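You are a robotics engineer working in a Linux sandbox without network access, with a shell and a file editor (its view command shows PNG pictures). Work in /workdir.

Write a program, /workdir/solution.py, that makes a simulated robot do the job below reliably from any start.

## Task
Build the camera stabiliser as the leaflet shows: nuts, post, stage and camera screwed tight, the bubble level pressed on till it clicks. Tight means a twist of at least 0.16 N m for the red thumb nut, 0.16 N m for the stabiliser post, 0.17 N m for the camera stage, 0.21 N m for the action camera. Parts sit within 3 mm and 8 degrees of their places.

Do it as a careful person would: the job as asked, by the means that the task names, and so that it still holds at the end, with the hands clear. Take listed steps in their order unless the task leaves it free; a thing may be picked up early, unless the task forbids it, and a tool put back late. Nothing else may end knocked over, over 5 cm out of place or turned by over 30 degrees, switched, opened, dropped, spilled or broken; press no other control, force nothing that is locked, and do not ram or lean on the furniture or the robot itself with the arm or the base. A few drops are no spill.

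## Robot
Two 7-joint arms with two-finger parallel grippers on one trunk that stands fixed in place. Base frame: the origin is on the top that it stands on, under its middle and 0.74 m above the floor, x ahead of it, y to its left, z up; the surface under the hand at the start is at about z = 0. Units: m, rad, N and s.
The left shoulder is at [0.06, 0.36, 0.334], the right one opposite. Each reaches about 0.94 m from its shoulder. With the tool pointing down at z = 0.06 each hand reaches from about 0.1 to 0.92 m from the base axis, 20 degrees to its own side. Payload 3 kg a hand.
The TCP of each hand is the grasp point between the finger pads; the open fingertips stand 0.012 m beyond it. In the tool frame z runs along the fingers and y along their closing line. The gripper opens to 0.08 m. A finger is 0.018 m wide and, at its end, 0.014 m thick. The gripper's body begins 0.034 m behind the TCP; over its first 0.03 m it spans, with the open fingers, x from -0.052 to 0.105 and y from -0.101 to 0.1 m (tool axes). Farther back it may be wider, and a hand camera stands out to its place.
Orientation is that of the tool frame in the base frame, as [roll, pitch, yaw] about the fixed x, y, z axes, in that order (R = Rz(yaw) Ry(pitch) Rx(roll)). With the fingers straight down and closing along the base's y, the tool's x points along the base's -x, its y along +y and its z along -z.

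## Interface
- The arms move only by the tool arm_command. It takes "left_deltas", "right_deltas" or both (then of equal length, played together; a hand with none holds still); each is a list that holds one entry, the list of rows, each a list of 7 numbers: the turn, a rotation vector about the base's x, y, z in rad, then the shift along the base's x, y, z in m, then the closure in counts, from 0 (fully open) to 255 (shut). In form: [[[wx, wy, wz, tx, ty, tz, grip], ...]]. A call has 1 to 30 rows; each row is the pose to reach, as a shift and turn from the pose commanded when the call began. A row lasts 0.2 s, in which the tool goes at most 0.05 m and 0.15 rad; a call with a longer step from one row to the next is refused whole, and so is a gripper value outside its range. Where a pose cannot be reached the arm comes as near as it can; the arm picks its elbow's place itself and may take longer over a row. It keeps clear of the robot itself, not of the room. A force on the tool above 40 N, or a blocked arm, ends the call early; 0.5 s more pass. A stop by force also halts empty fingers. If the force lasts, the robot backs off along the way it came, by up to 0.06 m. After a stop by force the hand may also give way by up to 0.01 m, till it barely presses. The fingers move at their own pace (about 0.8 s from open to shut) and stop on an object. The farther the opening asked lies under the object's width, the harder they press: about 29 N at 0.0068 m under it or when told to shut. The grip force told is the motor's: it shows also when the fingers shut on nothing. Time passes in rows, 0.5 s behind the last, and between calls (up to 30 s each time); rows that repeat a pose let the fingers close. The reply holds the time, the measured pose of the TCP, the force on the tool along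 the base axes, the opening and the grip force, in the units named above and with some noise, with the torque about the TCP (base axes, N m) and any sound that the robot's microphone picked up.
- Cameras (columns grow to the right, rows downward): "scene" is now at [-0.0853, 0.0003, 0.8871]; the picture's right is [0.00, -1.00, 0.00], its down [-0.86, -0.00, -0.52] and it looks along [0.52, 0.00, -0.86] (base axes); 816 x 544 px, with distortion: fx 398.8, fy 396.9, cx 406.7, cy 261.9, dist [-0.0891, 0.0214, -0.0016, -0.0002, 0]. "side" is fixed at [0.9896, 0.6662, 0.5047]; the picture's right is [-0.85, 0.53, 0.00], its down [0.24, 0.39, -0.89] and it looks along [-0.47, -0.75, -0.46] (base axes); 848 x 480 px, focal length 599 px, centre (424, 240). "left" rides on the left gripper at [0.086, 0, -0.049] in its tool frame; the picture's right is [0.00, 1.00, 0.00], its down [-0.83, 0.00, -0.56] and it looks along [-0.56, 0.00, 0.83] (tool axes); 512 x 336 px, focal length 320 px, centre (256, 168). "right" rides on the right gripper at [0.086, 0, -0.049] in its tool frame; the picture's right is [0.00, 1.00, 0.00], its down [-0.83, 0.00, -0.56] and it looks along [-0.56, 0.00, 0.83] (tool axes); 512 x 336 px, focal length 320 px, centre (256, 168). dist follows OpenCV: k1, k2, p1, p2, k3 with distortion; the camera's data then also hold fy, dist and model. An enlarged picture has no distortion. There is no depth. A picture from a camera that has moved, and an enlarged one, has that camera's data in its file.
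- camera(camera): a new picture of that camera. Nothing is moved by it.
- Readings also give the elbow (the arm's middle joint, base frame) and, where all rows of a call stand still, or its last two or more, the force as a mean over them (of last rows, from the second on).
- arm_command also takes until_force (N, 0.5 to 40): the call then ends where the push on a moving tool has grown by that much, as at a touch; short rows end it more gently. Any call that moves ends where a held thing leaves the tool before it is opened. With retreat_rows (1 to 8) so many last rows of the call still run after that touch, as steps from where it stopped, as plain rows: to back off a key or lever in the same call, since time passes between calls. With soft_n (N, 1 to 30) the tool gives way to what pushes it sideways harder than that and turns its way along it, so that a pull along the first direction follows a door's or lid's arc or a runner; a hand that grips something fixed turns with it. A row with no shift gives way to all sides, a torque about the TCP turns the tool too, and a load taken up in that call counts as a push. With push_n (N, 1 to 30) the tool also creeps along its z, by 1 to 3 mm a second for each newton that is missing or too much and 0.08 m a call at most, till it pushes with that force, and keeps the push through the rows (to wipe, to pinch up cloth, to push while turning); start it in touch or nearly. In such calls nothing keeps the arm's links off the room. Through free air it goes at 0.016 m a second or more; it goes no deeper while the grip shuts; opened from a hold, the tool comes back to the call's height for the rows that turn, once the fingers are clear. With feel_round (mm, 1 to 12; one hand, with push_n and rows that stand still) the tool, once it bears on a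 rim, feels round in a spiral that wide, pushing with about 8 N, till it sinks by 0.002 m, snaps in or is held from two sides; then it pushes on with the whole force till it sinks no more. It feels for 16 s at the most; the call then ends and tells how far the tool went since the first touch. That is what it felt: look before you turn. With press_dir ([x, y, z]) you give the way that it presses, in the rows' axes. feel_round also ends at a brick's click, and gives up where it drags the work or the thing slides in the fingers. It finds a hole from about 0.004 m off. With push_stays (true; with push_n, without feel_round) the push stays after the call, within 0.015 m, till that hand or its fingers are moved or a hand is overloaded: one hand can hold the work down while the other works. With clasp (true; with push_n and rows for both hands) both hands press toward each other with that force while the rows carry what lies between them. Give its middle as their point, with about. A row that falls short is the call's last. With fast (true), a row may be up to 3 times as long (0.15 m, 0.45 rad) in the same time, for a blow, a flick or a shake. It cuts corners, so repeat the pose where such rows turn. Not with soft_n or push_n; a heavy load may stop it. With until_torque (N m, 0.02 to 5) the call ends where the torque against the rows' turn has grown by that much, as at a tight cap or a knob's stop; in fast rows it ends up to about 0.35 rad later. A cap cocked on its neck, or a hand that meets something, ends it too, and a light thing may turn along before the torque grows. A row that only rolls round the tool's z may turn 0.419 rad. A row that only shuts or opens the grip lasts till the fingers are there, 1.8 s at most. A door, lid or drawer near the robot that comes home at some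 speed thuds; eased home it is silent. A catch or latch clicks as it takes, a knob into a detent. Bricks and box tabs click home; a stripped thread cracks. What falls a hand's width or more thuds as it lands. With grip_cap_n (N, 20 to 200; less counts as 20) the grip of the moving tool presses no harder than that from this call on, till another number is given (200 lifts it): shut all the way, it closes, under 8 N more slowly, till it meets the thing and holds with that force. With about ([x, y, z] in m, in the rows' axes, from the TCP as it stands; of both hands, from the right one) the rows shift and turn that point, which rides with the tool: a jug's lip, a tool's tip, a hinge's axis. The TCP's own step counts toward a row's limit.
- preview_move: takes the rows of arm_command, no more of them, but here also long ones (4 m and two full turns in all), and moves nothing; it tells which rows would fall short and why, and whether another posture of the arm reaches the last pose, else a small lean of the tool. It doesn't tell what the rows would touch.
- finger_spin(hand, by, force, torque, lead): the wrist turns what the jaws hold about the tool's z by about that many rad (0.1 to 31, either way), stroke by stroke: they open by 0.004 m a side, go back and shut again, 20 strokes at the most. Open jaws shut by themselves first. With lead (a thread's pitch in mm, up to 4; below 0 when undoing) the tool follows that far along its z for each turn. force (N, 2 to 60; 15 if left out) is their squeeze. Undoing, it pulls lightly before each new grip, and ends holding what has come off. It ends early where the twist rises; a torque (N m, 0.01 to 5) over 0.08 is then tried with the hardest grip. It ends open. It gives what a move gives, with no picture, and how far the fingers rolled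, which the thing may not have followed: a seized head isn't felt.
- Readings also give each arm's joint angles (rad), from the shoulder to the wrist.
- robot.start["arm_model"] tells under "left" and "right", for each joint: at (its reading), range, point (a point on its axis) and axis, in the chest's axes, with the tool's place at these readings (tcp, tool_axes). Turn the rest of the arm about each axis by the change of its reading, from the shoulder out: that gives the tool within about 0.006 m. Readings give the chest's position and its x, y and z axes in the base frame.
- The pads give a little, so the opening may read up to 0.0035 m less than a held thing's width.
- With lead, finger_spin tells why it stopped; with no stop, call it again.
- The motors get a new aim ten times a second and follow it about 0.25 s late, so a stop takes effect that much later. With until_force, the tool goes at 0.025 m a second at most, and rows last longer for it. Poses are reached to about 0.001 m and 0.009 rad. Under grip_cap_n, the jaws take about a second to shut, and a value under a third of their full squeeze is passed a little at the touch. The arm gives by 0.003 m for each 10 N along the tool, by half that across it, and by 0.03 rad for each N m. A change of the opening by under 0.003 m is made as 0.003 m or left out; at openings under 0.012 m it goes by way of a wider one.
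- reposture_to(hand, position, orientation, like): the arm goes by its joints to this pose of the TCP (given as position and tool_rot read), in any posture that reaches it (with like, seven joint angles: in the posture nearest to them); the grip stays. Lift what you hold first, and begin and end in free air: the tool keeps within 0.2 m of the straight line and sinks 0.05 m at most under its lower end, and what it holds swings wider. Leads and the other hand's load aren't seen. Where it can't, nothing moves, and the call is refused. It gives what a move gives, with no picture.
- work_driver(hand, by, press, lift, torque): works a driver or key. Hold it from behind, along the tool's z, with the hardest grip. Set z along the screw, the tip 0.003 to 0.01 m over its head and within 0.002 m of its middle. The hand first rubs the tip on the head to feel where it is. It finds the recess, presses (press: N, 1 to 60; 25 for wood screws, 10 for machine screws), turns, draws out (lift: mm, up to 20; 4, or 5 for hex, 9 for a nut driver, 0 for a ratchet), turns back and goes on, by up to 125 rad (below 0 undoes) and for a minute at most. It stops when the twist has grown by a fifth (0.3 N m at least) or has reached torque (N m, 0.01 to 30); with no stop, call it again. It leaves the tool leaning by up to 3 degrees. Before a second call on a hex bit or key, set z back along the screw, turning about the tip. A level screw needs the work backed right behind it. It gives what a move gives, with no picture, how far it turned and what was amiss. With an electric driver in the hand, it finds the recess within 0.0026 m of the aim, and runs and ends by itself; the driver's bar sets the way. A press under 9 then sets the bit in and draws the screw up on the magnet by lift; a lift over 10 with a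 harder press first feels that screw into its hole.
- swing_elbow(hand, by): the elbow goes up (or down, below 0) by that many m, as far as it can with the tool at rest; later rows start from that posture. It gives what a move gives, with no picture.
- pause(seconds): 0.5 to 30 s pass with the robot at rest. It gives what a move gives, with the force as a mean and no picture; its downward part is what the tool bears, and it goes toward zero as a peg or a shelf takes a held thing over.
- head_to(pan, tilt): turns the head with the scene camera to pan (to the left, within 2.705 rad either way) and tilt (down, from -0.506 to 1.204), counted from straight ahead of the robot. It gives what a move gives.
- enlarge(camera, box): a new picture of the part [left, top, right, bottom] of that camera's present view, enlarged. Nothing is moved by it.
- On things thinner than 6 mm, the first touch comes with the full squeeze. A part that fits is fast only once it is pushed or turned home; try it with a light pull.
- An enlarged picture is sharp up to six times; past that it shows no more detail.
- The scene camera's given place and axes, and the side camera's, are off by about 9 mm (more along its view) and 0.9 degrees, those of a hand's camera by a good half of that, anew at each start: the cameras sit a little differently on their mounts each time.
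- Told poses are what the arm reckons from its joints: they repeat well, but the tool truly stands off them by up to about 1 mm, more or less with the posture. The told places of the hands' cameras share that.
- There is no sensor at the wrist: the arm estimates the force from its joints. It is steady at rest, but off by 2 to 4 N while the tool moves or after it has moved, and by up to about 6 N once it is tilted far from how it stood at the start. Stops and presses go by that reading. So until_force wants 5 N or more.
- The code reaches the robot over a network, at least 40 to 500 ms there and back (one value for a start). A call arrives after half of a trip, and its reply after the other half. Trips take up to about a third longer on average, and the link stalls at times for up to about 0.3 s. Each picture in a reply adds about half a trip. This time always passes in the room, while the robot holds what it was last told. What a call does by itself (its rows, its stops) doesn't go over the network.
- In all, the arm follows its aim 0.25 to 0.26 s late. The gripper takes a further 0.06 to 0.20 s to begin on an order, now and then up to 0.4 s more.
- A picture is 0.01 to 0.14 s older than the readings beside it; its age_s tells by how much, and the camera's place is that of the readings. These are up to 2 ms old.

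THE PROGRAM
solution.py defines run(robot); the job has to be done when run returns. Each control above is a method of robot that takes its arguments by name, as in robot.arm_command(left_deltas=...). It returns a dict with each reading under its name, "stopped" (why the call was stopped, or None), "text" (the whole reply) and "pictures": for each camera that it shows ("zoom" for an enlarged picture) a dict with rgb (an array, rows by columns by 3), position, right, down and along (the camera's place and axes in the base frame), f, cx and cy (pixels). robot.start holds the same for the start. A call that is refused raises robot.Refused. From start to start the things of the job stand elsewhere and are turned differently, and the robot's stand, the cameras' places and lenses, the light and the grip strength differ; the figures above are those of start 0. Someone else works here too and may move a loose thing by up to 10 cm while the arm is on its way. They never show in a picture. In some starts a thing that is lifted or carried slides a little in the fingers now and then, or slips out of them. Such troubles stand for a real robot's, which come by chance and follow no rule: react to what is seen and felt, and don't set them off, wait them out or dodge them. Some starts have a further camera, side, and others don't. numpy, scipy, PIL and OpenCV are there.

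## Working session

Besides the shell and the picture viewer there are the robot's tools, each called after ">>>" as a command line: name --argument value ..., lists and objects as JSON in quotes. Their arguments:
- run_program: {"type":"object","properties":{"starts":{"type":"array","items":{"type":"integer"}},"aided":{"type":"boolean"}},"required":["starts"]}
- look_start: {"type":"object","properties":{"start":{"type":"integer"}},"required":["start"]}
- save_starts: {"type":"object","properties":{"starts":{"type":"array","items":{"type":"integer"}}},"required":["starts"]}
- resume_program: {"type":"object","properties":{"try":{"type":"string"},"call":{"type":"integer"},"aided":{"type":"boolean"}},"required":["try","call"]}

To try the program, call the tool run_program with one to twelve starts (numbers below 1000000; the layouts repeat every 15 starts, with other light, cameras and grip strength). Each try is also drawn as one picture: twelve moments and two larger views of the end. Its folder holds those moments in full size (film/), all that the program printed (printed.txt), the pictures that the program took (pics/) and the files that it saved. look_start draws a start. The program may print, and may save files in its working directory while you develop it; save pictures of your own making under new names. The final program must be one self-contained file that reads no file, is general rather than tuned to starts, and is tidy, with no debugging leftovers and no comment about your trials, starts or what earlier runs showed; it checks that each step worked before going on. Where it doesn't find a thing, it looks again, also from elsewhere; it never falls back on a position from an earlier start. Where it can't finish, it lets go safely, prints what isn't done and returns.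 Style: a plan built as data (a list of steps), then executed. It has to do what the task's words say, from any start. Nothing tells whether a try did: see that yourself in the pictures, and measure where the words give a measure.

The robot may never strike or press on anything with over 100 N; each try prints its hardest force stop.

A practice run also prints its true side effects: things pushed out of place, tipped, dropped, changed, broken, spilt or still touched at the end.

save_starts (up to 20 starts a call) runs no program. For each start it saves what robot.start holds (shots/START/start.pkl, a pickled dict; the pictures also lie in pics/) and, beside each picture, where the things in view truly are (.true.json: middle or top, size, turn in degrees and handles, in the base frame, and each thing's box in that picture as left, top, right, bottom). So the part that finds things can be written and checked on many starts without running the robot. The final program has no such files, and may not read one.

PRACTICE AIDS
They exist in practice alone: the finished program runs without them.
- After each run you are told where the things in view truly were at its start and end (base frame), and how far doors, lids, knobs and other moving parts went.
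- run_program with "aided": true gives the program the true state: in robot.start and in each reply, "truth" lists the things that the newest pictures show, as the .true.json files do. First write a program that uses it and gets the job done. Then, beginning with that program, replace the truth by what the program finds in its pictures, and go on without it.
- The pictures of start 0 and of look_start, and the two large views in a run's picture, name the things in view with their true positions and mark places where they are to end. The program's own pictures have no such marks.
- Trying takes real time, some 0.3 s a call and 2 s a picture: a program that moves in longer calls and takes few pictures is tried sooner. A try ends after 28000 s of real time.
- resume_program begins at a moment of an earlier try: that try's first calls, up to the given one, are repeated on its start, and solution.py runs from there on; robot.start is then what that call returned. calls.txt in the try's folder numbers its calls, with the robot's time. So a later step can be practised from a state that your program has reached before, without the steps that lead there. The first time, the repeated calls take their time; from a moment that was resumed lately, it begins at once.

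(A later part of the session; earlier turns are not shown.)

```bash
cd /workdir; cat src/d_arm.py; cat tmp/bk.py
```

```text
# ---------------------------------------------------------------------------- the robot

FULL_GAP, FINGERTIP, PALM = 0.08, 0.012, 0.034
HAND_CAMERA = (0.086, 0, -0.049)
DOWN = np.diag([-1.0, 1.0, -1.0])
ROW_SHIFT, ROW_TURN, ROW_ROLL, MOST_ROWS = 0.045, 0.14, 0.41, 30
REST_POSTURE = [-0.35, -0.52, -0.32, 2.48, -0.17, 1.15, 0.03]
SAFE_HEIGHT = 0.38


@lru_cache(maxsize=None)
def hand_spheres(gap_mm):
    """Spheres that fill the hand: rows of x, y, z and radius in the tool's frame."""
    rows = []
    for side, z in product((1, -1), (10, 4, -2, -8, -15, -22, -29)):
        thickness = 14 + 0.28 * (10 - z)
        rows += [(x, side * (gap_mm / 2 + y), z, 2) for x in (-7, 7) for y in (2, thickness - 2)]
        rows += [(0, side * (gap_mm + thickness) / 2, min(z, 5), 7)]
    rows += [(x, y, -47, 13) for x in (-9, 9) for y in np.linspace(-89, 89, 16)]
    rows += [(0, y, z, 30) for z in (-66, -84) for y in np.linspace(-73, 73, 9)]
    rows += [(-38, y, z, 16) for y in (-8, 8) for z in (-63, -74)] + [(-49, y, -48, 4) for y in (-16, 0, 16)]
    rows += [(94, 0, -62, 25), (74, 0, -75, 15), (55, 0, -86, 15), (36, 0, -93, 15)]
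    rows += [(0, y, -132, 32) for y in (-60, 60)] + [(0, 0, z, 50) for z in range(-130, -290, -30)]
    return np.array(rows) * MM


def placed(spheres, poses):
    return np.vstack([np.c_[pose(spheres[:, :3]), spheres[:, 3]] for pose in poses])


def hand_at(pose, gap):
    return placed(hand_spheres(round(gap / MM)), [pose])


class Bulk:
    """Spheres that block the view."""

    def __init__(self, spheres):
        self.centres, self.radii = spheres[:, :3], spheres[:, 3]

    def blocks(self, points, eye):
        along = unit(points - eye) @ (self.centres - eye).T
        in_line = norm(self.centres - eye) ** 2 - along ** 2 < self.radii ** 2
        return (in_line & (along < norm(points - eye)[:, None])).any(1)


def distance_between(spheres, points):
    return (norm(spheres[:, None, :3] - points) - spheres[:, 3:]).min()


def lean_and_roll(a, b):
    """The turn from a to b, split into a swing of the z axis and a roll about it."""
    lean = swing(a.axis, b.axis)
    return lean, turn_vector(b.R @ (turn(lean) @ a.R).T) @ b.axis


def line(a, b, shift=ROW_SHIFT, angle=ROW_TURN, winding=0):
    """Evenly spaced poses after a, up to b, with so many more whole rolls on the way."""
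    lean, roll = lean_and_roll(a, b)
    roll += winding * 2 * np.pi
    count = int(max(norm(b.p - a.p) / shift, np.hypot(norm(lean), roll) / angle)) + 1
    return [Pose(a.p + (b.p - a.p) * s, turn(lean * s) @ turn(a.axis * roll * s) @ a.R)
            for s in np.arange(1, count + 1) / count]


def raised(pose, height):
    return pose.shifted(Z * max(0.0, height - pose.p[2]))


class Chain:
    """The kinematics of an arm."""

    def __init__(self, model, chest):
        self.zero, self.range = np.array(model["at"]), np.array(model["range"])
        self.points, self.axes = chest(model["point"]), unit(np.array(model["axis"])) @ chest.R.T
        self.tool = chest @ Pose(model["tcp"], Rotation.from_matrix(np.transpose(model["tool_axes"])).as_matrix())

    def forward(self, q):
        """The tool's pose, and a point on each joint's axis with its direction."""
        link, points, axes = Pose(), [], []
        for point, axis, angle in zip(self.points, self.axes, q - self.zero):
            points.append(link(point))
            axes.append(link.R @ axis)
            R = turn(axis * angle)
            link = link @ Pose(point - R @ point, R)
        return link @ self.tool, np.array(points), np.array(axes)

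    def follow(self, q, poses):
        """The last posture and the spheres that the arm sweeps; no posture if out of reach."""
        swept = []
        for pose in poses:
            before = q
            for _ in range(2):
                tool, points, axes = self.forward(q)
                J = np.vstack([np.cross(axes, tool.p - points).T, axes.T])
                miss = np.r_[pose.p - tool.p, cv2.Rodrigues(pose.R @ tool.R.T)[0].ravel()]
                q = q + J.T @ np.linalg.solve(J @ J.T + 1e-6 * np.eye(6), miss)
            at_limit = (q < self.range[:, 0] + 0.08) & (q < before) | (q > self.range[:, 1] - 0.08) & (q > before)
            if at_limit.any() or q[3] < min(0.7, before[3]) or np.abs(q - before).max() > 0.4:
                return None, None
            forearm, inward = np.linspace(points[3], points[5], 6), -axes[5] * np.sign(points[1, 1])
            swept += [np.linspace(points[1], points[3], 5), forearm + 0.075 * inward, forearm - 0.015 * inward,
                      points[6:]]
        return q, np.insert(np.vstack(swept), 3, 0.06, axis=1)


class Course:
    """A motion that is played through on the models. It is false once it has met an obstacle."""

    def __init__(self, arm, gap=None):
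        self.arm, self.pose, self.q, self.load = arm, arm.pose, arm.q, arm.load
        self.gap, self.rows, self.in_reach = gap or arm.gap, [], True
        self.own_base, self.other_arm = arm.middle_line()[:6], arm.other.middle_line()

    def __bool__(self):
        return self.q is not None

    def but(self, **changes):
        course = copy(self)
        vars(course).update(changes)
        return course

    def is_clear(self, poses, margin, close_to=()):
        spheres = hand_spheres(round(self.gap / MM))
        if self.load and not close_to:
            hull = self.load.hull[::len(self.load.kind.hull) // 80 + 1]
            spheres = np.vstack([spheres, np.insert(hull, 3, MM, axis=1)])
        return self.arm.bench.is_clear(placed(spheres, poses), margin, close_to)

    def straight(self, goal, margin=CLOSE, close_to=(), winding=0):
        if not (self and self.is_clear([goal], margin, close_to)
                and self.is_clear(line(self.pose, goal, 0.01, 0.08, winding), margin, close_to)):
            return self.but(q=None)
        rows = line(self.pose, goal, winding=winding)
        q, links = self.arm.chain.follow(self.q, rows)
        if q is None:
            return self.but(q=None, in_reach=False)
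        hand = placed(hand_spheres(80)[::3], rows)
        if not (self.arm.bench.is_clear(links, margin) and distance_between(hand, self.own_base) > 0.11
                and distance_between(np.vstack([hand, links]), self.other_arm) > 0.135):
            return self.but(q=None)
        return self.but(pose=goal, q=q, rows=[*self.rows, *rows, goal])

    def into_the_open(self):
        """Steps aside from the work if it overhangs the hand."""
        bench = self.arm.bench
        if bench.built and not self.is_clear(line(self.pose, raised(self.pose, SAFE_HEIGHT), 0.02), HAIR):
            aside = self.pose.shifted(0.07 * unit((self.pose.p - bench.foot.pose.p) * (1, 1, 0)))
            return self.straight(aside, HAIR) or self
        return self

    def travel(self, goal, margin=WIDE):
        """Up, across and down, as low as the things on the way allow."""
        if not self or not self.is_clear([goal], CLOSE):
            return self.but(q=None)
        start = self.into_the_open()
        for winding in (0, -np.sign(lean_and_roll(start.pose, goal)[1])):
            lowest = min(start.pose.p[2], goal.p[2])
            for height in np.arange(lowest, max(lowest, SAFE_HEIGHT) + 0.05, 0.04):
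                up, over = raised(start.pose, height), raised(goal, height)
                course = start.straight(up, HAIR) if height > start.pose.p[2] else start
                course = course.straight(over, margin, winding=winding)
                course = course.straight(goal) if height > goal.p[2] else course
                if course:
                    return course
                if not course.in_reach:
                    break
        return self.but(q=None)

    def roll_room(self, sense):
        """How far the wrist can still roll, anticlockwise (1) or clockwise (-1) seen from above."""
        rising = int(sense * self.arm.chain.forward(self.q)[2][6, 2] > 0)
        return max(0.0, abs(self.arm.chain.range[6, rising] - self.q[6]) - 0.15)


class Camera:
    def __init__(self, robot, name, bench):
        self.robot, self.name, self.bench = robot, name, bench
        picture = robot.start["pictures"][name]
        self.f, self.size = picture["f"], np.array(picture["rgb"].shape[1::-1])
        self.centre = np.array([picture["cx"], picture["cy"]])
        self.mount, self.mat_colour = Pose(), MAT_COLOUR * 255

    def enlarge(self, told, points):
        """An enlarged picture of some points, from the camera's told pose."""
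        local = (told @ self.mount).local(points)
        pixels = np.clip(self.centre + self.f * local[:, :2] / np.maximum(local[:, 2:], 0.01), 0, self.size)
        half = self.size / 2 * np.clip((np.ptp(pixels, axis=0) / self.size).max(), 1 / 6, 1)
        middle = np.clip((pixels.min(0) + pixels.max(0)) / 2, half, self.size - half)
        box = np.r_[middle - half, middle + half].round().astype(int).tolist()
        return self.robot.enlarge(camera=self.name, box=box)["pictures"]["zoom"]

    def view(self, picture):
        return View(picture, self.mount, self.mat_colour)

    def balance(self, view):
        """Takes the mat's colour from a view that shows enough of it."""
        pixels = np.array(list(product(np.linspace(0.05, 0.95, 16), repeat=2))) * view.size
        points = view.on_plane(pixels, MAT_HEIGHT + MM)
        bare = (self.bench.outside(points) < -0.015) & view.in_sight(points, self.bench.things)
        if bare.mean() > 0.25:
            view.mat_colour = self.mat_colour = view.colour_at(points[bare])
        return view


class Arm:
    def __init__(self, robot, side, bench):
        self.robot, self.side, self.bench, start = robot, side, bench, robot.start
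        chest = Pose(start["chest position"], np.transpose(start["chest axes"]))
        self.chain = Chain(start["arm_model"][side], chest)
        self.shoulder, self.other, self.clicked = self.chain.points[1], None, False
        self.read(start)
        self.aim, self.closure = self.pose, 0.0  # what was last commanded
        self.load = None                         # the held part, in the tool's frame
        self.camera, self.calibrated = Camera(robot, side, bench), False
        self.lens = Pose(HAND_CAMERA, self.pose.R.T @ camera_pose(start["pictures"][side]).R)
        outward = np.sign(self.shoulder[1])
        self.berth = Pose(self.shoulder * (1, 1, 0) + (0.3, 0.26 * outward, 0.36), turn(Z * 0.6 * outward) @ DOWN)

    def read(self, reply):
        def own(name):
            return np.array(reply[f"{self.side}_{name}"])

        self.pose = Pose(own("position"), Rotation.from_euler("xyz", own("tool_rot")).as_matrix())
        self.q, self.gap = own("joint angles"), float(own("finger_gap"))
        self.force, self.torque = own("wrist_force"), own("ft_torque")
        self.clicked |= "click" in reply["text"] or "snap" in reply["text"]

    def middle_line(self):
        """Points along the arm, from its base to its wrist."""
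        corners = [self.shoulder * (1, 1, 0), *self.chain.forward(self.q)[1][1:6:2]]
        return np.vstack([np.linspace(a, b, 6) for a, b in zip(corners, corners[1:])])

    def bulk(self):
        return Bulk(np.vstack([hand_at(self.pose, self.gap), np.insert(self.middle_line(), 3, 0.07, axis=1)]))

    def roll_to(self, pose):
        """How far the wrist has to roll to a pose: the long way round if it has no room for the short one."""
        roll = lean_and_roll(self.pose, pose)[1]
        end = self.q[6] + roll * np.sign(self.chain.axes[6] @ self.chain.tool.axis)
        return abs(roll) if self.chain.range[6, 0] < end < self.chain.range[6, 1] else 2 * np.pi - abs(roll)

    def follow(self, poses, **options):
        """Sends poses as rows. Returns why the arm was stopped, if it was."""
        for first in range(0, len(poses), MOST_ROWS):
            chunk = poses[first:first + MOST_ROWS]
            rows = [[*turn_vector(pose.R @ self.aim.R.T).tolist(), *(pose.p - self.aim.p).tolist(), self.closure]
                    for pose in chunk]
            reply = self.robot.arm_command(**{f"{self.side}_deltas": [rows]}, **options)
            self.read(reply)
            if reply["stopped"] and "until_force" in options and len(poses) > 1:
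                way = unit(chunk[-1].p - self.aim.p)
                self.aim = self.aim.shifted(way * (way @ (self.pose.p - self.aim.p)))
            else:
                self.aim = self.pose if reply["stopped"] or "push_n" in options else chunk[-1]
            if self.load and (self.gap < 0.004 or "left the tool" in str(reply["stopped"])):
                part, self.load = self.load.moved(self.pose), None
                raise Slipped(part)
            if reply["stopped"]:
                return reply["stopped"]
        return None

    def go(self, goal, shift=ROW_SHIFT, **options):
        return self.follow(line(self.aim, goal, shift), **options)

    def run(self, course):
        if not course:
            raise Failed("found no free way")
        if not self.load:
            self.closure = closure_for(course.gap)
        self.relax()
        if self.follow(course.rows) or norm(self.pose.p - course.pose.p) > 0.006:
            raise Failed("the arm was held up on its way")

    def relax(self):
        """In free air: takes the measured pose for the commanded one if the two have parted."""
        if norm(self.pose.p - self.aim.p) > 1.3 * MM or norm(turn_vector(self.pose.R @ self.aim.R.T)) > 0.6 * DEG:
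            self.aim = self.pose

    def settle(self, goal, tip):
        """Comes down to a pose in free air, and again till a point of the tool is well placed."""
        self.go(goal, 0.01)
        for _ in range(2):
            miss = (self.pose(tip) - goal(tip)) * (1, 1, 0)
            if norm(miss) > 0.5 * MM:
                self.aim = self.aim.shifted(0.7 * miss)
                self.follow([goal.shifted(Z * z * MM) for z in (6, 6, 3, 0)])

    def set_gap(self, gap):
        self.closure = closure_for(gap)
        self.follow([self.aim])

    def roll(self, angle, rate=ROW_ROLL, sink=0.0, about=None, **options):
        """Turns about the upright through a point, or through the tool, and sinks meanwhile."""
        about = self.aim.p if about is None else about
        if norm((about - self.aim.p)[:2]) > 0.1 * MM or angle_between(self.aim.axis, -Z) > DEG:
            rate = min(rate, ROW_TURN)
        count = int(abs(angle) / rate) + 1
        return self.follow([self.aim.turned(Z * angle * s, about).shifted(-Z * sink * s)
                            for s in np.arange(1, count + 1) / count], **options)

    def snap(self, points):
        """A view of some points from the hand, placed by the arm's own reckoning."""
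        picture = self.camera.enlarge(self.pose @ self.lens, points)
        tool = Pose(self.pose.p, camera_pose(picture).R @ self.lens.R.T)
        view = self.camera.view({**picture, "position": tool(HAND_CAMERA)})
        view.tool = tool
        view.in_the_way = [Thing(FINGER, view.tool @ upright(Y * side * self.gap / 2, np.arccos(side)))
                           for side in (1, -1)]
        return self.camera.balance(view)

    def park(self):
        """Takes the hand out of the head camera's view and the other arm's way."""
        if norm(self.pose.p - self.berth.p) > 0.01:
            self.aim = self.pose
            self.follow(Course(self).into_the_open().rows)
            inward = unit((self.shoulder - self.pose.p) * (1, 1, 0))
            beyond_reach = max(0.0, norm((self.shoulder - self.pose.p)[:2]) - 0.65)
            over = raised(self.pose, SAFE_HEIGHT - 0.1)
            self.follow(line(self.aim, over) + line(over, raised(over, SAFE_HEIGHT).shifted(inward * beyond_reach)))
            angles = Rotation.from_matrix(self.berth.R).as_euler("xyz")
            try:
                self.read(self.robot.reposture_to(hand=self.side, position=self.berth.p.tolist(),
                                                  orientation=angles.tolist(), like=REST_POSTURE))
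            except self.robot.Refused:
                self.run(Course(self).travel(self.berth))
            self.aim = self.pose

    def unwind(self):
        """Parks the empty hand if the elbow has wandered far to one side, as it does over long rolls."""
        shoulder, elbow, wrist = self.chain.forward(self.q)[1][1:6:2]
        if abs((elbow - shoulder) @ unit(np.cross(wrist - shoulder, Z))) > 0.15:
            self.park()


def closure_for(gap):
    return float(np.clip(255 * (1 - gap / FULL_GAP), 0, 255))

import sys
args=sys.argv[1:]; sys.argv=sys.argv[:1]
exec(open('/workdir/dev/survey.py').read())
ims=[]
for run in args:
    J=Job(Replay(run),PLAN); H=[]
    _r=Bench.recognise
    def rec(s,views,wanted,*a):
        if HANDLE in wanted: H.extend(views); return []
        return _r(s,views,wanted,*a)
    Bench.recognise=rec; J.eyes.first_survey(); Bench.recognise=_r; row=[]
    for v in H[::-1]:
        im=v.rgb.clip(0,255).astype('u1').copy(); px=np.array(list(product(range(0,v.size[0],6),range(0,v.size[1],6))),float); P=v.on_plane(px,.015)
        for (u,w),h,a in zip(px.astype(int),hidden(P,v.eye,v.in_the_way),J.bench.in_area(P)):
            if h or not a: cv2.circle(im,(int(u),int(w)),1,(255,0,0) if h else (0,0,255),-1)
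        row.append(im)
    ims.append(np.hstack(row))
cv2.imwrite('/workdir/tmp/v.png',np.vstack(ims)[...,::-1])
```

```bash
cd /workdir; cat src/e_grasps.py; cat src/b_parts.py
```

```text
# ---------------------------------------------------------------------------- taking and laying down

BACK_OFF = 0.055
# How far a grip may lie from the pads' middle, in mm: toward their tips, and toward their lower edge.
PINCHES = ((0, 0), (3, 0), (5, 0), (7, 0), (8.5, 0), (8.5, 3), (8.5, 5), (9.5, 0), (9.5, 4), (9.5, 6.5), (10.5, 0))


@dataclass
class Grasp:
    pose: Pose
    gap: float
    width: float
    load: Thing               # the part in the tool's frame
    margin: float
    cost: float

    @property
    def before(self):
        return self.pose.shifted(-self.pose.axis * BACK_OFF)


def tool_axes(thing, grip):
    """The orientations in which the fingers can close on a grip."""
    axis = thing.pose.axis
    if grip.axis is None:
        level = unit(swing(Z, axis)) if abs(axis[2]) < 0.999 else thing.pose.R[:, 0]
        closings = [turn(axis * a * DEG) @ level for a in range(0, 360, 15)]
    else:
        closings = [sign * thing.pose.R @ grip.axis for sign in (1, -1)]
    for y in closings:
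        if abs(y[2]) < 0.6:
            down = unit(y * y[2] - Z)
            most = 80 if thing.centre[2] > 0.1 else 50
            leans = range(-most, most + 1, 10) if abs(y[2]) < 0.1 or grip.axis is not None else [0]
            for z in [turn(y * a * DEG) @ down for a in leans] + [-axis] * bool(abs(y @ axis) < 0.01 and axis[2] > 0.5):
                yield np.column_stack([np.cross(y, z), y, z])


def grasps(bench, thing, to_mount, aside=0):
    """The free ways to take a thing, the best first; `to_mount` keeps those it can be mounted with.

    Where the fingers have no room at its middle, it is taken a few mm aside.
    """
    found = []
    for grip in thing.kind.grips:
        for R in tool_axes(thing, grip):
            tilt = angle_between(R[:, 2], -thing.pose.axis) / DEG
            camera_above = R[:, 0] @ thing.pose.axis > -0.1
            if to_mount and not (grip.tilt and grip.tilt[0] <= tilt <= grip.tilt[1] and camera_above):
                continue
            for (shallow, high), play in product(PINCHES, (14, 8)):
                if tilt < 1 and grip.at[2] + shallow < FINGERTIP / MM + grip.floor or high and (to_mount or aside):
                    continue
                off = np.array([aside + high * np.sign(R[2, 0]), 0, -shallow])
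                pose = Pose(thing.pose(np.array(grip.at) * MM) + R @ off * MM, R)
                gap = min(FULL_GAP, (grip.width + play) * MM)
                if not bench.is_clear(hand_at(pose, gap), CLOSE, [thing]):
                    continue
                swept = np.vstack([hand_at(pose.shifted(-R[:, 2] * d), gap) for d in np.linspace(0, BACK_OFF, 7)])
                margin = next((m for m in (WIDE, 0.01, CLOSE) if bench.is_clear(swept, m, [thing])), None)
                if margin:
                    grazes_mat = (bench.mat.distance(swept[:, :3] + Z * CLOSE) < swept[:, 3] + CLOSE).any()
                    cost = (0.5 * angle_between(R[:, 2], -Z) + abs(R[2, 1]) + 0.03 * (shallow + high + 14 - play)
                            + 50 * (WIDE - margin) + 40 * bench.intrusion(swept) + 0.5 * grazes_mat)
                    load = thing.moved(pose.inverse())
                    found.append(Grasp(pose, gap, grip.width * MM, load, margin, cost))
                    break
    if not (found or to_mount or aside):
        found = grasps(bench, thing, False, 4) + grasps(bench, thing, False, -4)
    return sorted(found, key=lambda g: g.cost)


def landings(load, R, gap):
    """Ways to lay a held part down over the origin: (cost, tool pose), the best first.

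    Rests from which the part can be mounted are cheap. It may be let go a little tilted or high.
    """
    kind, found = load.kind, []
    for up in kind.ups:
        full = swing(R @ load.pose.R @ up, Z)
        to_go = min(angle_between(up, ready) for ready in kind.ready)
        steady = kind.steady if to_go < DEG else min(kind.steady, 14)
        for left in np.linspace(0, steady * DEG, 5) if norm(full) < 2 else ():
            tool = Pose(R=turn(full * max(0.0, 1 - left / max(norm(full), 1e-6))) @ R)
            part, hand = load.moved(tool), hand_at(tool, gap)
            lowest = part.hull[:, 2].min()
            drop = max(0.0, lowest - (hand[:, 2] - hand[:, 3]).min() + 2 * MM)
            if drop < 6 * MM and left <= norm(full):
                cost = 3 * to_go + 2 * left + 250 * drop + 0.1 * norm(full) + 0.5 * angle_between(tool.axis, -Z)
                found.append((cost, tool.shifted(-np.r_[part.centre[:2], lowest - drop])))
    return sorted(found, key=lambda f: f[0])


def free_spots(bench, kind, shoulder):
    """Bare places on the mat, well apart, the roomiest first. An arm should not pass the work to get there."""
    x, y = MAT.solids[1].half[:2] - kind.radius - 0.015
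    spots = bench.mat.pose(grid((-x, x, 0.015), (-y, y, 0.015), MAT_HEIGHT))
    room = np.min([t.distance(spots + Z * min(t.top - 0.02, 0.09)) - (0.07 if t.top > 0.08 else 0)
                   for t in bench.apart_from(bench.mat)], axis=0) - kind.radius
    ways, work = (spots - shoulder)[:, :2], (bench.foot.centre - shoulder)[:2]
    passing = norm(work - ways * np.minimum(ways @ work / norm(ways) ** 2, 1)[:, None])
    cost = 0.15 * np.abs(norm(ways) - 0.5) - np.minimum(room, 0.05) - np.minimum(passing, 0.18)
    chosen = []
    for spot in spots[np.argsort(cost)]:
        if len(chosen) < 12 and all(norm(spot - other) > 0.05 for other in chosen):
            chosen.append(spot)
    return chosen

# ---------------------------------------------------------------------------- the things

@dataclass(eq=False)
class Grip:
    """Where a part can be pinched, in its own frame. Round parts need no closing axis."""
    at: tuple
    width: float
    axis: np.ndarray = None
    tilt: tuple = (0, 1)      # tilts of the tool against the part's axis at which it can be mounted
    floor: float = 1.2        # how far over the part's base the fingertips stay


@dataclass(eq=False)
class Kind:
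    """A sort of thing. It is spotted by the colour of its first solid."""
    name: str
    solids: list
    rests: tuple = (Z,)       # its directions that can point up where it lies
    grips: tuple = ()
    count: int = 1
    round: bool = True
    reversible: bool = False
    ready: tuple = (Z,)       # those rests from which it can be taken and mounted
    halfway: tuple = None     # the others on which it may be laid on its way there; by default all
    steady: float = 30        # degrees from which it falls back onto its base
    droop: float = 0          # degrees by which its weight tips it on its pin

    def __post_init__(self):
        self.hull = np.vstack([s.skin(max(s.radius / 4, 3 * MM))[0] for s in self.solids])
        self.centre = (self.hull.min(0) + self.hull.max(0)) / 2
        self.radius = norm(self.hull - self.centre).max()
        self.height = self.hull[:, 2].max()
        self.hanging = Pose().turned(X * self.droop * DEG, self.solids[0].pose.p)
        spins = [turn(Z * a * DEG) for a in range(0, 360, 15 if self.round else 360)]
        ups = [spin @ up for up in (*self.ready, *(self.halfway or self.rests)) for spin in spins]
        self.ups = np.unique(np.round(ups, 6), axis=0)


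def washer(name, colour, radius, height, bore, chamfer, count, rests=(Z,)):
    return Kind(name, [tube(colour, radius, (0, height), bore=bore, chamfer=chamfer)], rests,
                [Grip((0, 0, height / 2), 2 * radius)], count, reversible=True, ready=(Z, -Z))


TOP, BOTTOM, NEITHER = (False, True), (True, False), (False, False)
FACING_FRONT = turn(X * 90 * DEG)

LARGE = washer("large counterweight", "steel", 23, 10, 4.6, 1, 4, (Z, X))
SMALL = washer("small counterweight", "brass", 18, 9, 4.6, 1, 2, (Z, X))
RING = washer("bearing ring", "brass", 15, 8, 7.5, 0.5, 1, (Z, X))
COLLAR = washer("top collar", "steel", 13, 11, 7.5, 0.5, 1, (Z, X))
NUT = Kind("red thumb nut", [
    tube("red", 14, (3.75, 14), bore=4.25, chamfer=0.6),
    tube("red", 9, (0, 4.6), bore=4.25, chamfer=0.5, rims=BOTTOM),
], (Z, X, -Z), [Grip((0, 0, 9), 28, floor=3.5)], count=2)
LEVEL = Kind("bubble level", [
    tube("dark", 11, (0.6, 14), chamfer=1, rims=TOP),
    tube("dark", 11, (0, 2), chamfer=0.5, rims=BOTTOM),
    tube("green", 9, (13, 14.3), rims=TOP),
], (Z, X, -Z), [Grip((0, 0, 7), 22, floor=3)])
STAGE = Kind("camera stage", [
    tube("dark", 24, (12, 22), chamfer=1),
    tube("dark", 13.75, (0, 12.5), rims=BOTTOM),
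    tube("steel", 20, (21, 22.3), rims=TOP),
    tube("steel", 3.1, (22, 28), chamfer=0.8),
], (Z, X, unit(X - 0.85 * Z), unit(X + 0.85 * Z), unit(0.3 * X - Z)), [Grip((0, 0, 17), 48)], steady=25)
POST = Kind("stabiliser post", [
    tube("dark", 10.25, (13.5, 109.5), rims=NEITHER),
    tube("steel", 11, (0, 14)),
    tube("steel", 11, (109, 116), chamfer=0.5),
    tube("steel", 7, (115, 155.5), chamfer=1.75, rims=TOP),
    tube("steel", 3.9, (154, 165), chamfer=1, rims=TOP),
], (Z, X), [Grip((0, 0, 146), 14), Grip((0, 0, 85), 20.5, tilt=None)], steady=3)
CAMERA = Kind("action camera", [
    Pillow("orange", (30, 17), (0, 44), corner=5.25),
    tube("steel", 3.9, (43, 50.5), chamfer=0.6, rims=TOP),
    Solid("dark", (24, 15), (0, 1.4), at=(0, 17.4, 22), R=FACING_FRONT, rims=BOTTOM),
    tube("dark", 12.3, (0, 7), at=(12.1, -17, 25.6), R=FACING_FRONT),
    Solid("dark", (9, 7), (-1, 0.2), at=(-15, -17, 26.8), R=FACING_FRONT, rims=TOP),
    tube("dark", 3.3, (-0.2, 1), rims=BOTTOM),
    tube("red", 4, (43, 45), at=(-20, 0, 0), rims=TOP, keep_off=4),
], (Z, *(unit(Y + slope * X) for slope in (0.25, 0.5, 0.8)), -Y, X, -X, unit(0.48 * Y - Z), unit(-0.48 * Y - Z)),
    [Grip((0, 0, 30), 60, X), Grip((-14, 0, 24), 34.5, Y, None), Grip((14, -3.3, 25), 41.5, Y, None),
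     Grip((16, 0, 22), 44, Z, None)],
    round=False, halfway=(unit(Y + 0.25 * X), X, -X), steady=11)
HANDLE = Kind("gimbal handle", [
    tube("blue", 16, (0, 20), bore=7.5, chamfer=0.6),
    Solid("steel", (4, 20.5), (8, 16), at=(0, -35.5, 0)),
    tube("steel", 4.25, (-3, 16.5), at=(0, -56, 0), rims=TOP),
    tube("dark", 12.25, (-60, -2), chamfer=3.25, at=(0, -56, 0)),
], (Z, X, -X, unit(Y - Z)), [Grip((0, 0, 13), 32), Grip((0, -56, -25), 24.5, Y, (55, 96)),
                             Grip((0, -33, 12), 9.5, Z, None)], round=False, ready=(X, -X), steady=15, droop=3.5)
STUD_SPACING = 72
FOOT = Kind("stabiliser foot", [
    Solid("dark", (100, 29), (2.4, 11.1), corner=12.5),
    Solid("dark", (85, 20), (0, 4), corner=6, rims=NEITHER),
    tube("steel", 3.9, (11, 23.5), chamfer=1.2, rims=TOP),
    *[solid for x in (-STUD_SPACING, STUD_SPACING) for solid in (
        tube("dark", 3.7, (11, 36), at=(x, 0, 0), rims=NEITHER),
        tube("steel", 3.9, (35, 53.8), chamfer=1.2, at=(x, 0, 0), rims=TOP))],
], round=False)
PEG = Kind("wooden peg", [tube("wood", 14, (0, 62)), tube("wood", 7, (61, 78), chamfer=1, rims=TOP)])
PIN = Kind("pin that the post stood on", [tube("steel", 4, (0, 12))])
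MAT = Kind("mat", [
    Solid("mat", (345, 155), (10, 12), rims=TOP),
    Solid("wood", (350, 160), (0, 11)),
], round=False)
LEAFLET = Kind("leaflet", [
    Solid("paper", (210, 152), (-3, 0), at=(0, 76, 133), R=turn(X * 60 * DEG), rims=TOP),
], round=False)
FINGER = Kind("finger", [
    Solid("dark", (9.7, 8), (-8, 12.7), at=(0, 7.5, 0)),
    Solid("dark", (11, 13), (-34, -8), at=(0, 12.5, 0)),
], round=False)
PARTS = (POST, CAMERA, HANDLE, STAGE, LARGE, SMALL, NUT, RING, COLLAR, LEVEL)
MAT_HEIGHT = 12 * MM


class Thing:
    def __init__(self, kind, pose, score=0.0):
        self.kind, self.pose, self.score = kind, pose, score

    @property
    def centre(self):
        return self.pose(self.kind.centre)

    @property
    def hull(self):
        return self.pose(self.kind.hull)

    @property
    def top(self):
        return self.pose.p[2] + (self.kind.hull @ self.pose.R[2]).max()

    def moved(self, motion):
        return Thing(self.kind, motion @ self.pose, self.score)

    def distance(self, points):
        points = self.pose.local(points)
        return np.min([s.distance(points) - s.keep_off for s in self.kind.solids], axis=0)

    def blocks(self, points, eye):
        middle = points.mean(0)
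        sight, off = eye - middle, self.centre - middle
        miss = norm(off - sight * np.clip(off @ sight / (sight @ sight), 0, 1))
        if miss > self.kind.radius + norm(points - middle).max():
            return np.zeros(len(points), bool)
        points, eye = self.pose.local(points), self.pose.local(eye)
        return np.any([s.blocks(points, eye) for s in self.kind.solids], axis=0)

    def outline(self, eye, step):
        """Points and tangents of the edges that the thing itself leaves in sight."""
        lines = [line for s in self.kind.solids for line in s.lines(self.pose.local(eye), step)]
        points, tangents = self.pose(np.vstack([p for p, _ in lines])), np.vstack([t for _, t in lines])
        seen = ~self.blocks(points, eye)
        return points[seen], tangents[seen] @ self.pose.R.T

    def face(self, eye):
        """Points on the surface that is turned to the eye, and the index of their colour."""
        points, colours = [], []
        for solid in self.kind.solids:
            skin, normals = solid.skin(max(self.kind.radius / 6, 3 * MM))
            facing = (normals * unit(self.pose.local(eye) - skin)).sum(1) > 0.3
            points.append(self.pose(skin[facing] - normals[facing] * 0.05 * MM))
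            colours += [list(COLOURS).index(solid.colour)] * facing.sum()
        points = np.vstack(points)
        seen = ~self.blocks(points, eye)
        return points[seen], np.array(colours, int)[seen]


def hidden(points, eye, things):
    return np.any([np.zeros(len(points), bool)] + [t.blocks(points, eye) for t in things if len(points)], axis=0)
```

```bash
cd /workdir; cat src/a_geometry.py; cat dev/build.py
```

```text
"""Builds the camera stabiliser from the loose parts on the bench.

The head camera finds the parts, the hand cameras measure them against edge models, and every
move is first played through on a model of the arm and the bench. PLAN lists the steps.
Lengths are in metres, except in the drawings of the parts, which are in millimetres.
"""
from collections import Counter
from contextlib import contextmanager, suppress
from copy import copy
from dataclasses import dataclass
from functools import cached_property, lru_cache
from itertools import islice, product, takewhile

import cv2
import numpy as np
from scipy.spatial.transform import Rotation

MM = 0.001
DEG = np.pi / 180
X, Y, Z = np.eye(3)


class Failed(Exception):
    """A step did not work."""


class OutOfReach(Failed):
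    """An arm has no free way to where it should go."""


class Slipped(Failed):
    """A held part has left the fingers."""

    def __init__(self, part):
        super().__init__(f"the {part.kind.name} slipped out of the fingers")
        self.part = part


# ---------------------------------------------------------------------------- geometry

def norm(v):
    return np.sqrt((v * v).sum(-1))


def unit(v):
    return v / np.maximum(norm(v), 1e-12)[..., None]


def turn(vector):
    return cv2.Rodrigues(np.asarray(vector, float))[0]


def turn_vector(R):
    return Rotation.from_matrix(R).as_rotvec()


def angle_between(a, b):
    return np.arccos(np.clip(a @ b, -1, 1))


def wrapped(angle, period=2 * np.pi):
    return (angle + period / 2) % period - period / 2


def swing(a, b):
    """The shortest turn that takes direction a to direction b, as a vector."""
    axis = np.cross(a, b)
    return angle_between(a, b) * (unit(axis) if norm(axis) > 1e-9 else X)


class Pose:
    def __init__(self, p=(0, 0, 0), R=np.eye(3)):
        self.p, self.R = np.array(p, float), np.array(R, float)

    def __call__(self, points):
        return np.asarray(points) @ self.R.T + self.p

    def __matmul__(self, other):
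        return Pose(self(other.p), self.R @ other.R)

    def local(self, points):
        return (points - self.p) @ self.R

    def inverse(self):
        return Pose(-self.p @ self.R, self.R.T)

    def shifted(self, by):
        return Pose(self.p + by, self.R)

    def turned(self, vector, about=None):
        about = self.p if about is None else about
        R = turn(vector)
        return Pose(about + R @ (self.p - about), R @ self.R)

    @property
    def axis(self):
        return self.R[:, 2]

    @property
    def yaw(self):
        return np.arctan2(self.R[1, 0], self.R[0, 0])

    @property
    def tilt(self):
        return angle_between(self.axis, Z)


def upright(p, yaw=0.0):
    return Pose(p, turn(Z * yaw))


class Solid:
    """A prism along z with rounded corners, and perhaps a bore and chamfers."""

    def __init__(self, colour, half, z, corner=0.3, bore=0, chamfer=0, at=(0, 0, 0), R=np.eye(3),
                 rims=(True, True), keep_off=0):
        self.colour, self.rims, self.keep_off = colour, rims, keep_off * MM
        self.half = np.array([*half, (z[1] - z[0]) / 2]) * MM
        self.corner, self.bore, self.chamfer = corner * MM, bore * MM, chamfer * MM
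        self.pose = Pose(np.array(at) * MM, R) @ Pose(Z * (z[0] + z[1]) / 2 * MM)
        self.radius = np.hypot(norm(self.half[:2] - self.corner) + self.corner, self.half[2])

    def distance(self, points):
        Q = np.abs(self.pose.local(points))
        u, v = Q[..., 0] - self.half[0] + self.corner, Q[..., 1] - self.half[1] + self.corner
        side = np.hypot(np.maximum(u, 0), np.maximum(v, 0)) + np.minimum(np.maximum(u, v), 0) - self.corner
        if self.bore:
            side = np.maximum(side, self.bore - np.hypot(Q[..., 0], Q[..., 1]))
        end = Q[..., 2] - self.half[2]
        plain = np.hypot(np.maximum(side, 0), np.maximum(end, 0)) + np.minimum(np.maximum(side, end), 0)
        return np.maximum(plain, (side + end + self.chamfer) * 0.707)

    def blocks(self, points, eye):
        """Which points this solid hides from the eye."""
        start = self.pose.local(points)
        ray = self.pose.local(eye) - start + 1e-12
        a, b = (-self.half - start) / ray, (self.half - start) / ray
        near, far = np.maximum(np.minimum(a, b).max(1), 0), np.minimum(np.maximum(a, b).min(1), 1)
        hit = far > near
        if hit.any():
            t = near[hit, None] + (far - near)[hit, None] * np.linspace(0.02, 0.98, 12)
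            samples = points[hit, None] + t[..., None] * (eye - points[hit])[:, None]
            hit[hit] = (self.distance(samples) < -0.1 * MM).any(1)
        return hit

    def ring(self, core, radius, z, step):
        """Points and tangents round a rectangle grown by a radius."""
        angles = np.concatenate([(k + np.linspace(0, 1, 16)) * np.pi / 2 for k in range(5)])
        signs = np.repeat([(1, 1), (-1, 1), (-1, -1), (1, -1), (1, 1)], 16, axis=0)
        line = (signs * core + radius * np.c_[np.cos(angles), np.sin(angles)])[:65]
        along = np.r_[0, np.cumsum(norm(np.diff(line, axis=0)))]
        count = max(8, int(along[-1] / step))
        t = (np.arange(count) + 0.5) / count * along[-1]
        here, ahead = (np.c_[np.interp(s, along, line[:, 0]), np.interp(s, along, line[:, 1]), z + 0 * t]
                       for s in (t - 1e-5, t + 1e-5))
        return here, unit(ahead - here)

    def creases(self, step):
        core, c = self.half[:2] - self.corner, self.chamfer
        for sign, shown in zip((-1, 1), self.rims):
            for inset, drop in {(c, 0), (0, c)} if shown else ():
                z = sign * (self.half[2] - drop)
                yield self.ring(core, self.corner - inset, z, step)
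                if self.bore:
                    yield self.ring(np.zeros(2), self.bore + inset, z, step)

    def grazed(self, eye, axis, length, step):
        """The lines along one axis where sight from the eye grazes the rounded corners."""
        i, j = (axis + 1) % 3, (axis + 2) % 3
        count = max(2, int(2 * length / step))
        core = self.half - self.corner
        for a, b in product((1, -1), repeat=2):
            centre = np.array([a * core[i], b * core[j]])
            away = eye[[i, j]] - centre
            for sign in (1, -1):
                angle = np.arctan2(away[1], away[0]) + sign * np.arccos(min(1, self.corner / norm(away)))
                out = np.array([np.cos(angle), np.sin(angle)])
                if min(out * (a, b)) >= 0:
                    points = np.zeros((count, 3))
                    points[:, axis] = ((np.arange(count) + 0.5) / count * 2 - 1) * length
                    points[:, [i, j]] = centre + self.corner * out
                    yield points, np.tile(np.eye(3)[axis], (count, 1))

    def silhouettes(self, eye, step):
        return self.grazed(eye, 2, self.half[2] - self.chamfer, step)

    @lru_cache(maxsize=None)
    def fixed_lines(self, step):
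        return list(self.creases(step))

    def lines(self, eye, step):
        """Points and tangents of all edges that may show from the eye."""
        found = [*self.fixed_lines(step), *self.silhouettes(self.pose.local(eye), step)]
        return [(self.pose(points), tangents @ self.pose.R.T) for points, tangents in found]

    @lru_cache(maxsize=None)
    def skin(self, step):
        """Points spread over the surface, and their normals."""
        axes = [np.linspace(-h, h, int(2 * h / step) + 3) for h in self.half]
        points = np.array(list(product(*axes)))
        points = self.pose(points[(np.abs(points) > self.half - 1e-9).any(1)] * 1.01)
        for _ in range(3):
            depth = self.distance(points)
            normals = unit(np.column_stack([self.distance(points + 1e-6 * e) - depth for e in np.eye(3)]))
            points = points - depth[:, None] * normals
        return points, normals


class Pillow(Solid):
    """A box that is rounded on all its edges."""

    def distance(self, points):
        Q = np.abs(self.pose.local(points)) - self.half + self.corner
        return norm(np.maximum(Q, 0)) + np.minimum(Q.max(-1), 0) - self.corner

    def creases(self, step):
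        return ()

    def silhouettes(self, eye, step):
        return [line for k in range(3) for line in self.grazed(eye, k, self.half[k] - self.corner, step)]


def tube(colour, radius, z, **details):
    return Solid(colour, (radius, radius), z, corner=radius, **details)


import glob,sys
src=''.join(open(f).read().rstrip('\n')+'\n\n\n' for f in sorted(glob.glob('/workdir/src/[a-z]_*.py'))).rstrip('\n')+'\n'
if sys.argv[1:]!=['final']:
    o=dict(a.split('=') for a in sys.argv[1:]); opt={k:(eval(open(v).read()) if k=='state' else int(v)) for k,v in o.items() if k!='extra'}
    src+='\nOPT=%r\n'%opt+open('/workdir/dev/wrap.py').read()+(open(o['extra']).read() if 'extra' in o else '')
    if 'state' in opt: print('resume at call',opt['state']['n'])
compile(src,'solution.py','exec'); open('/workdir/solution.py','w').write(src); print(src.count('\n'),'lines')
```

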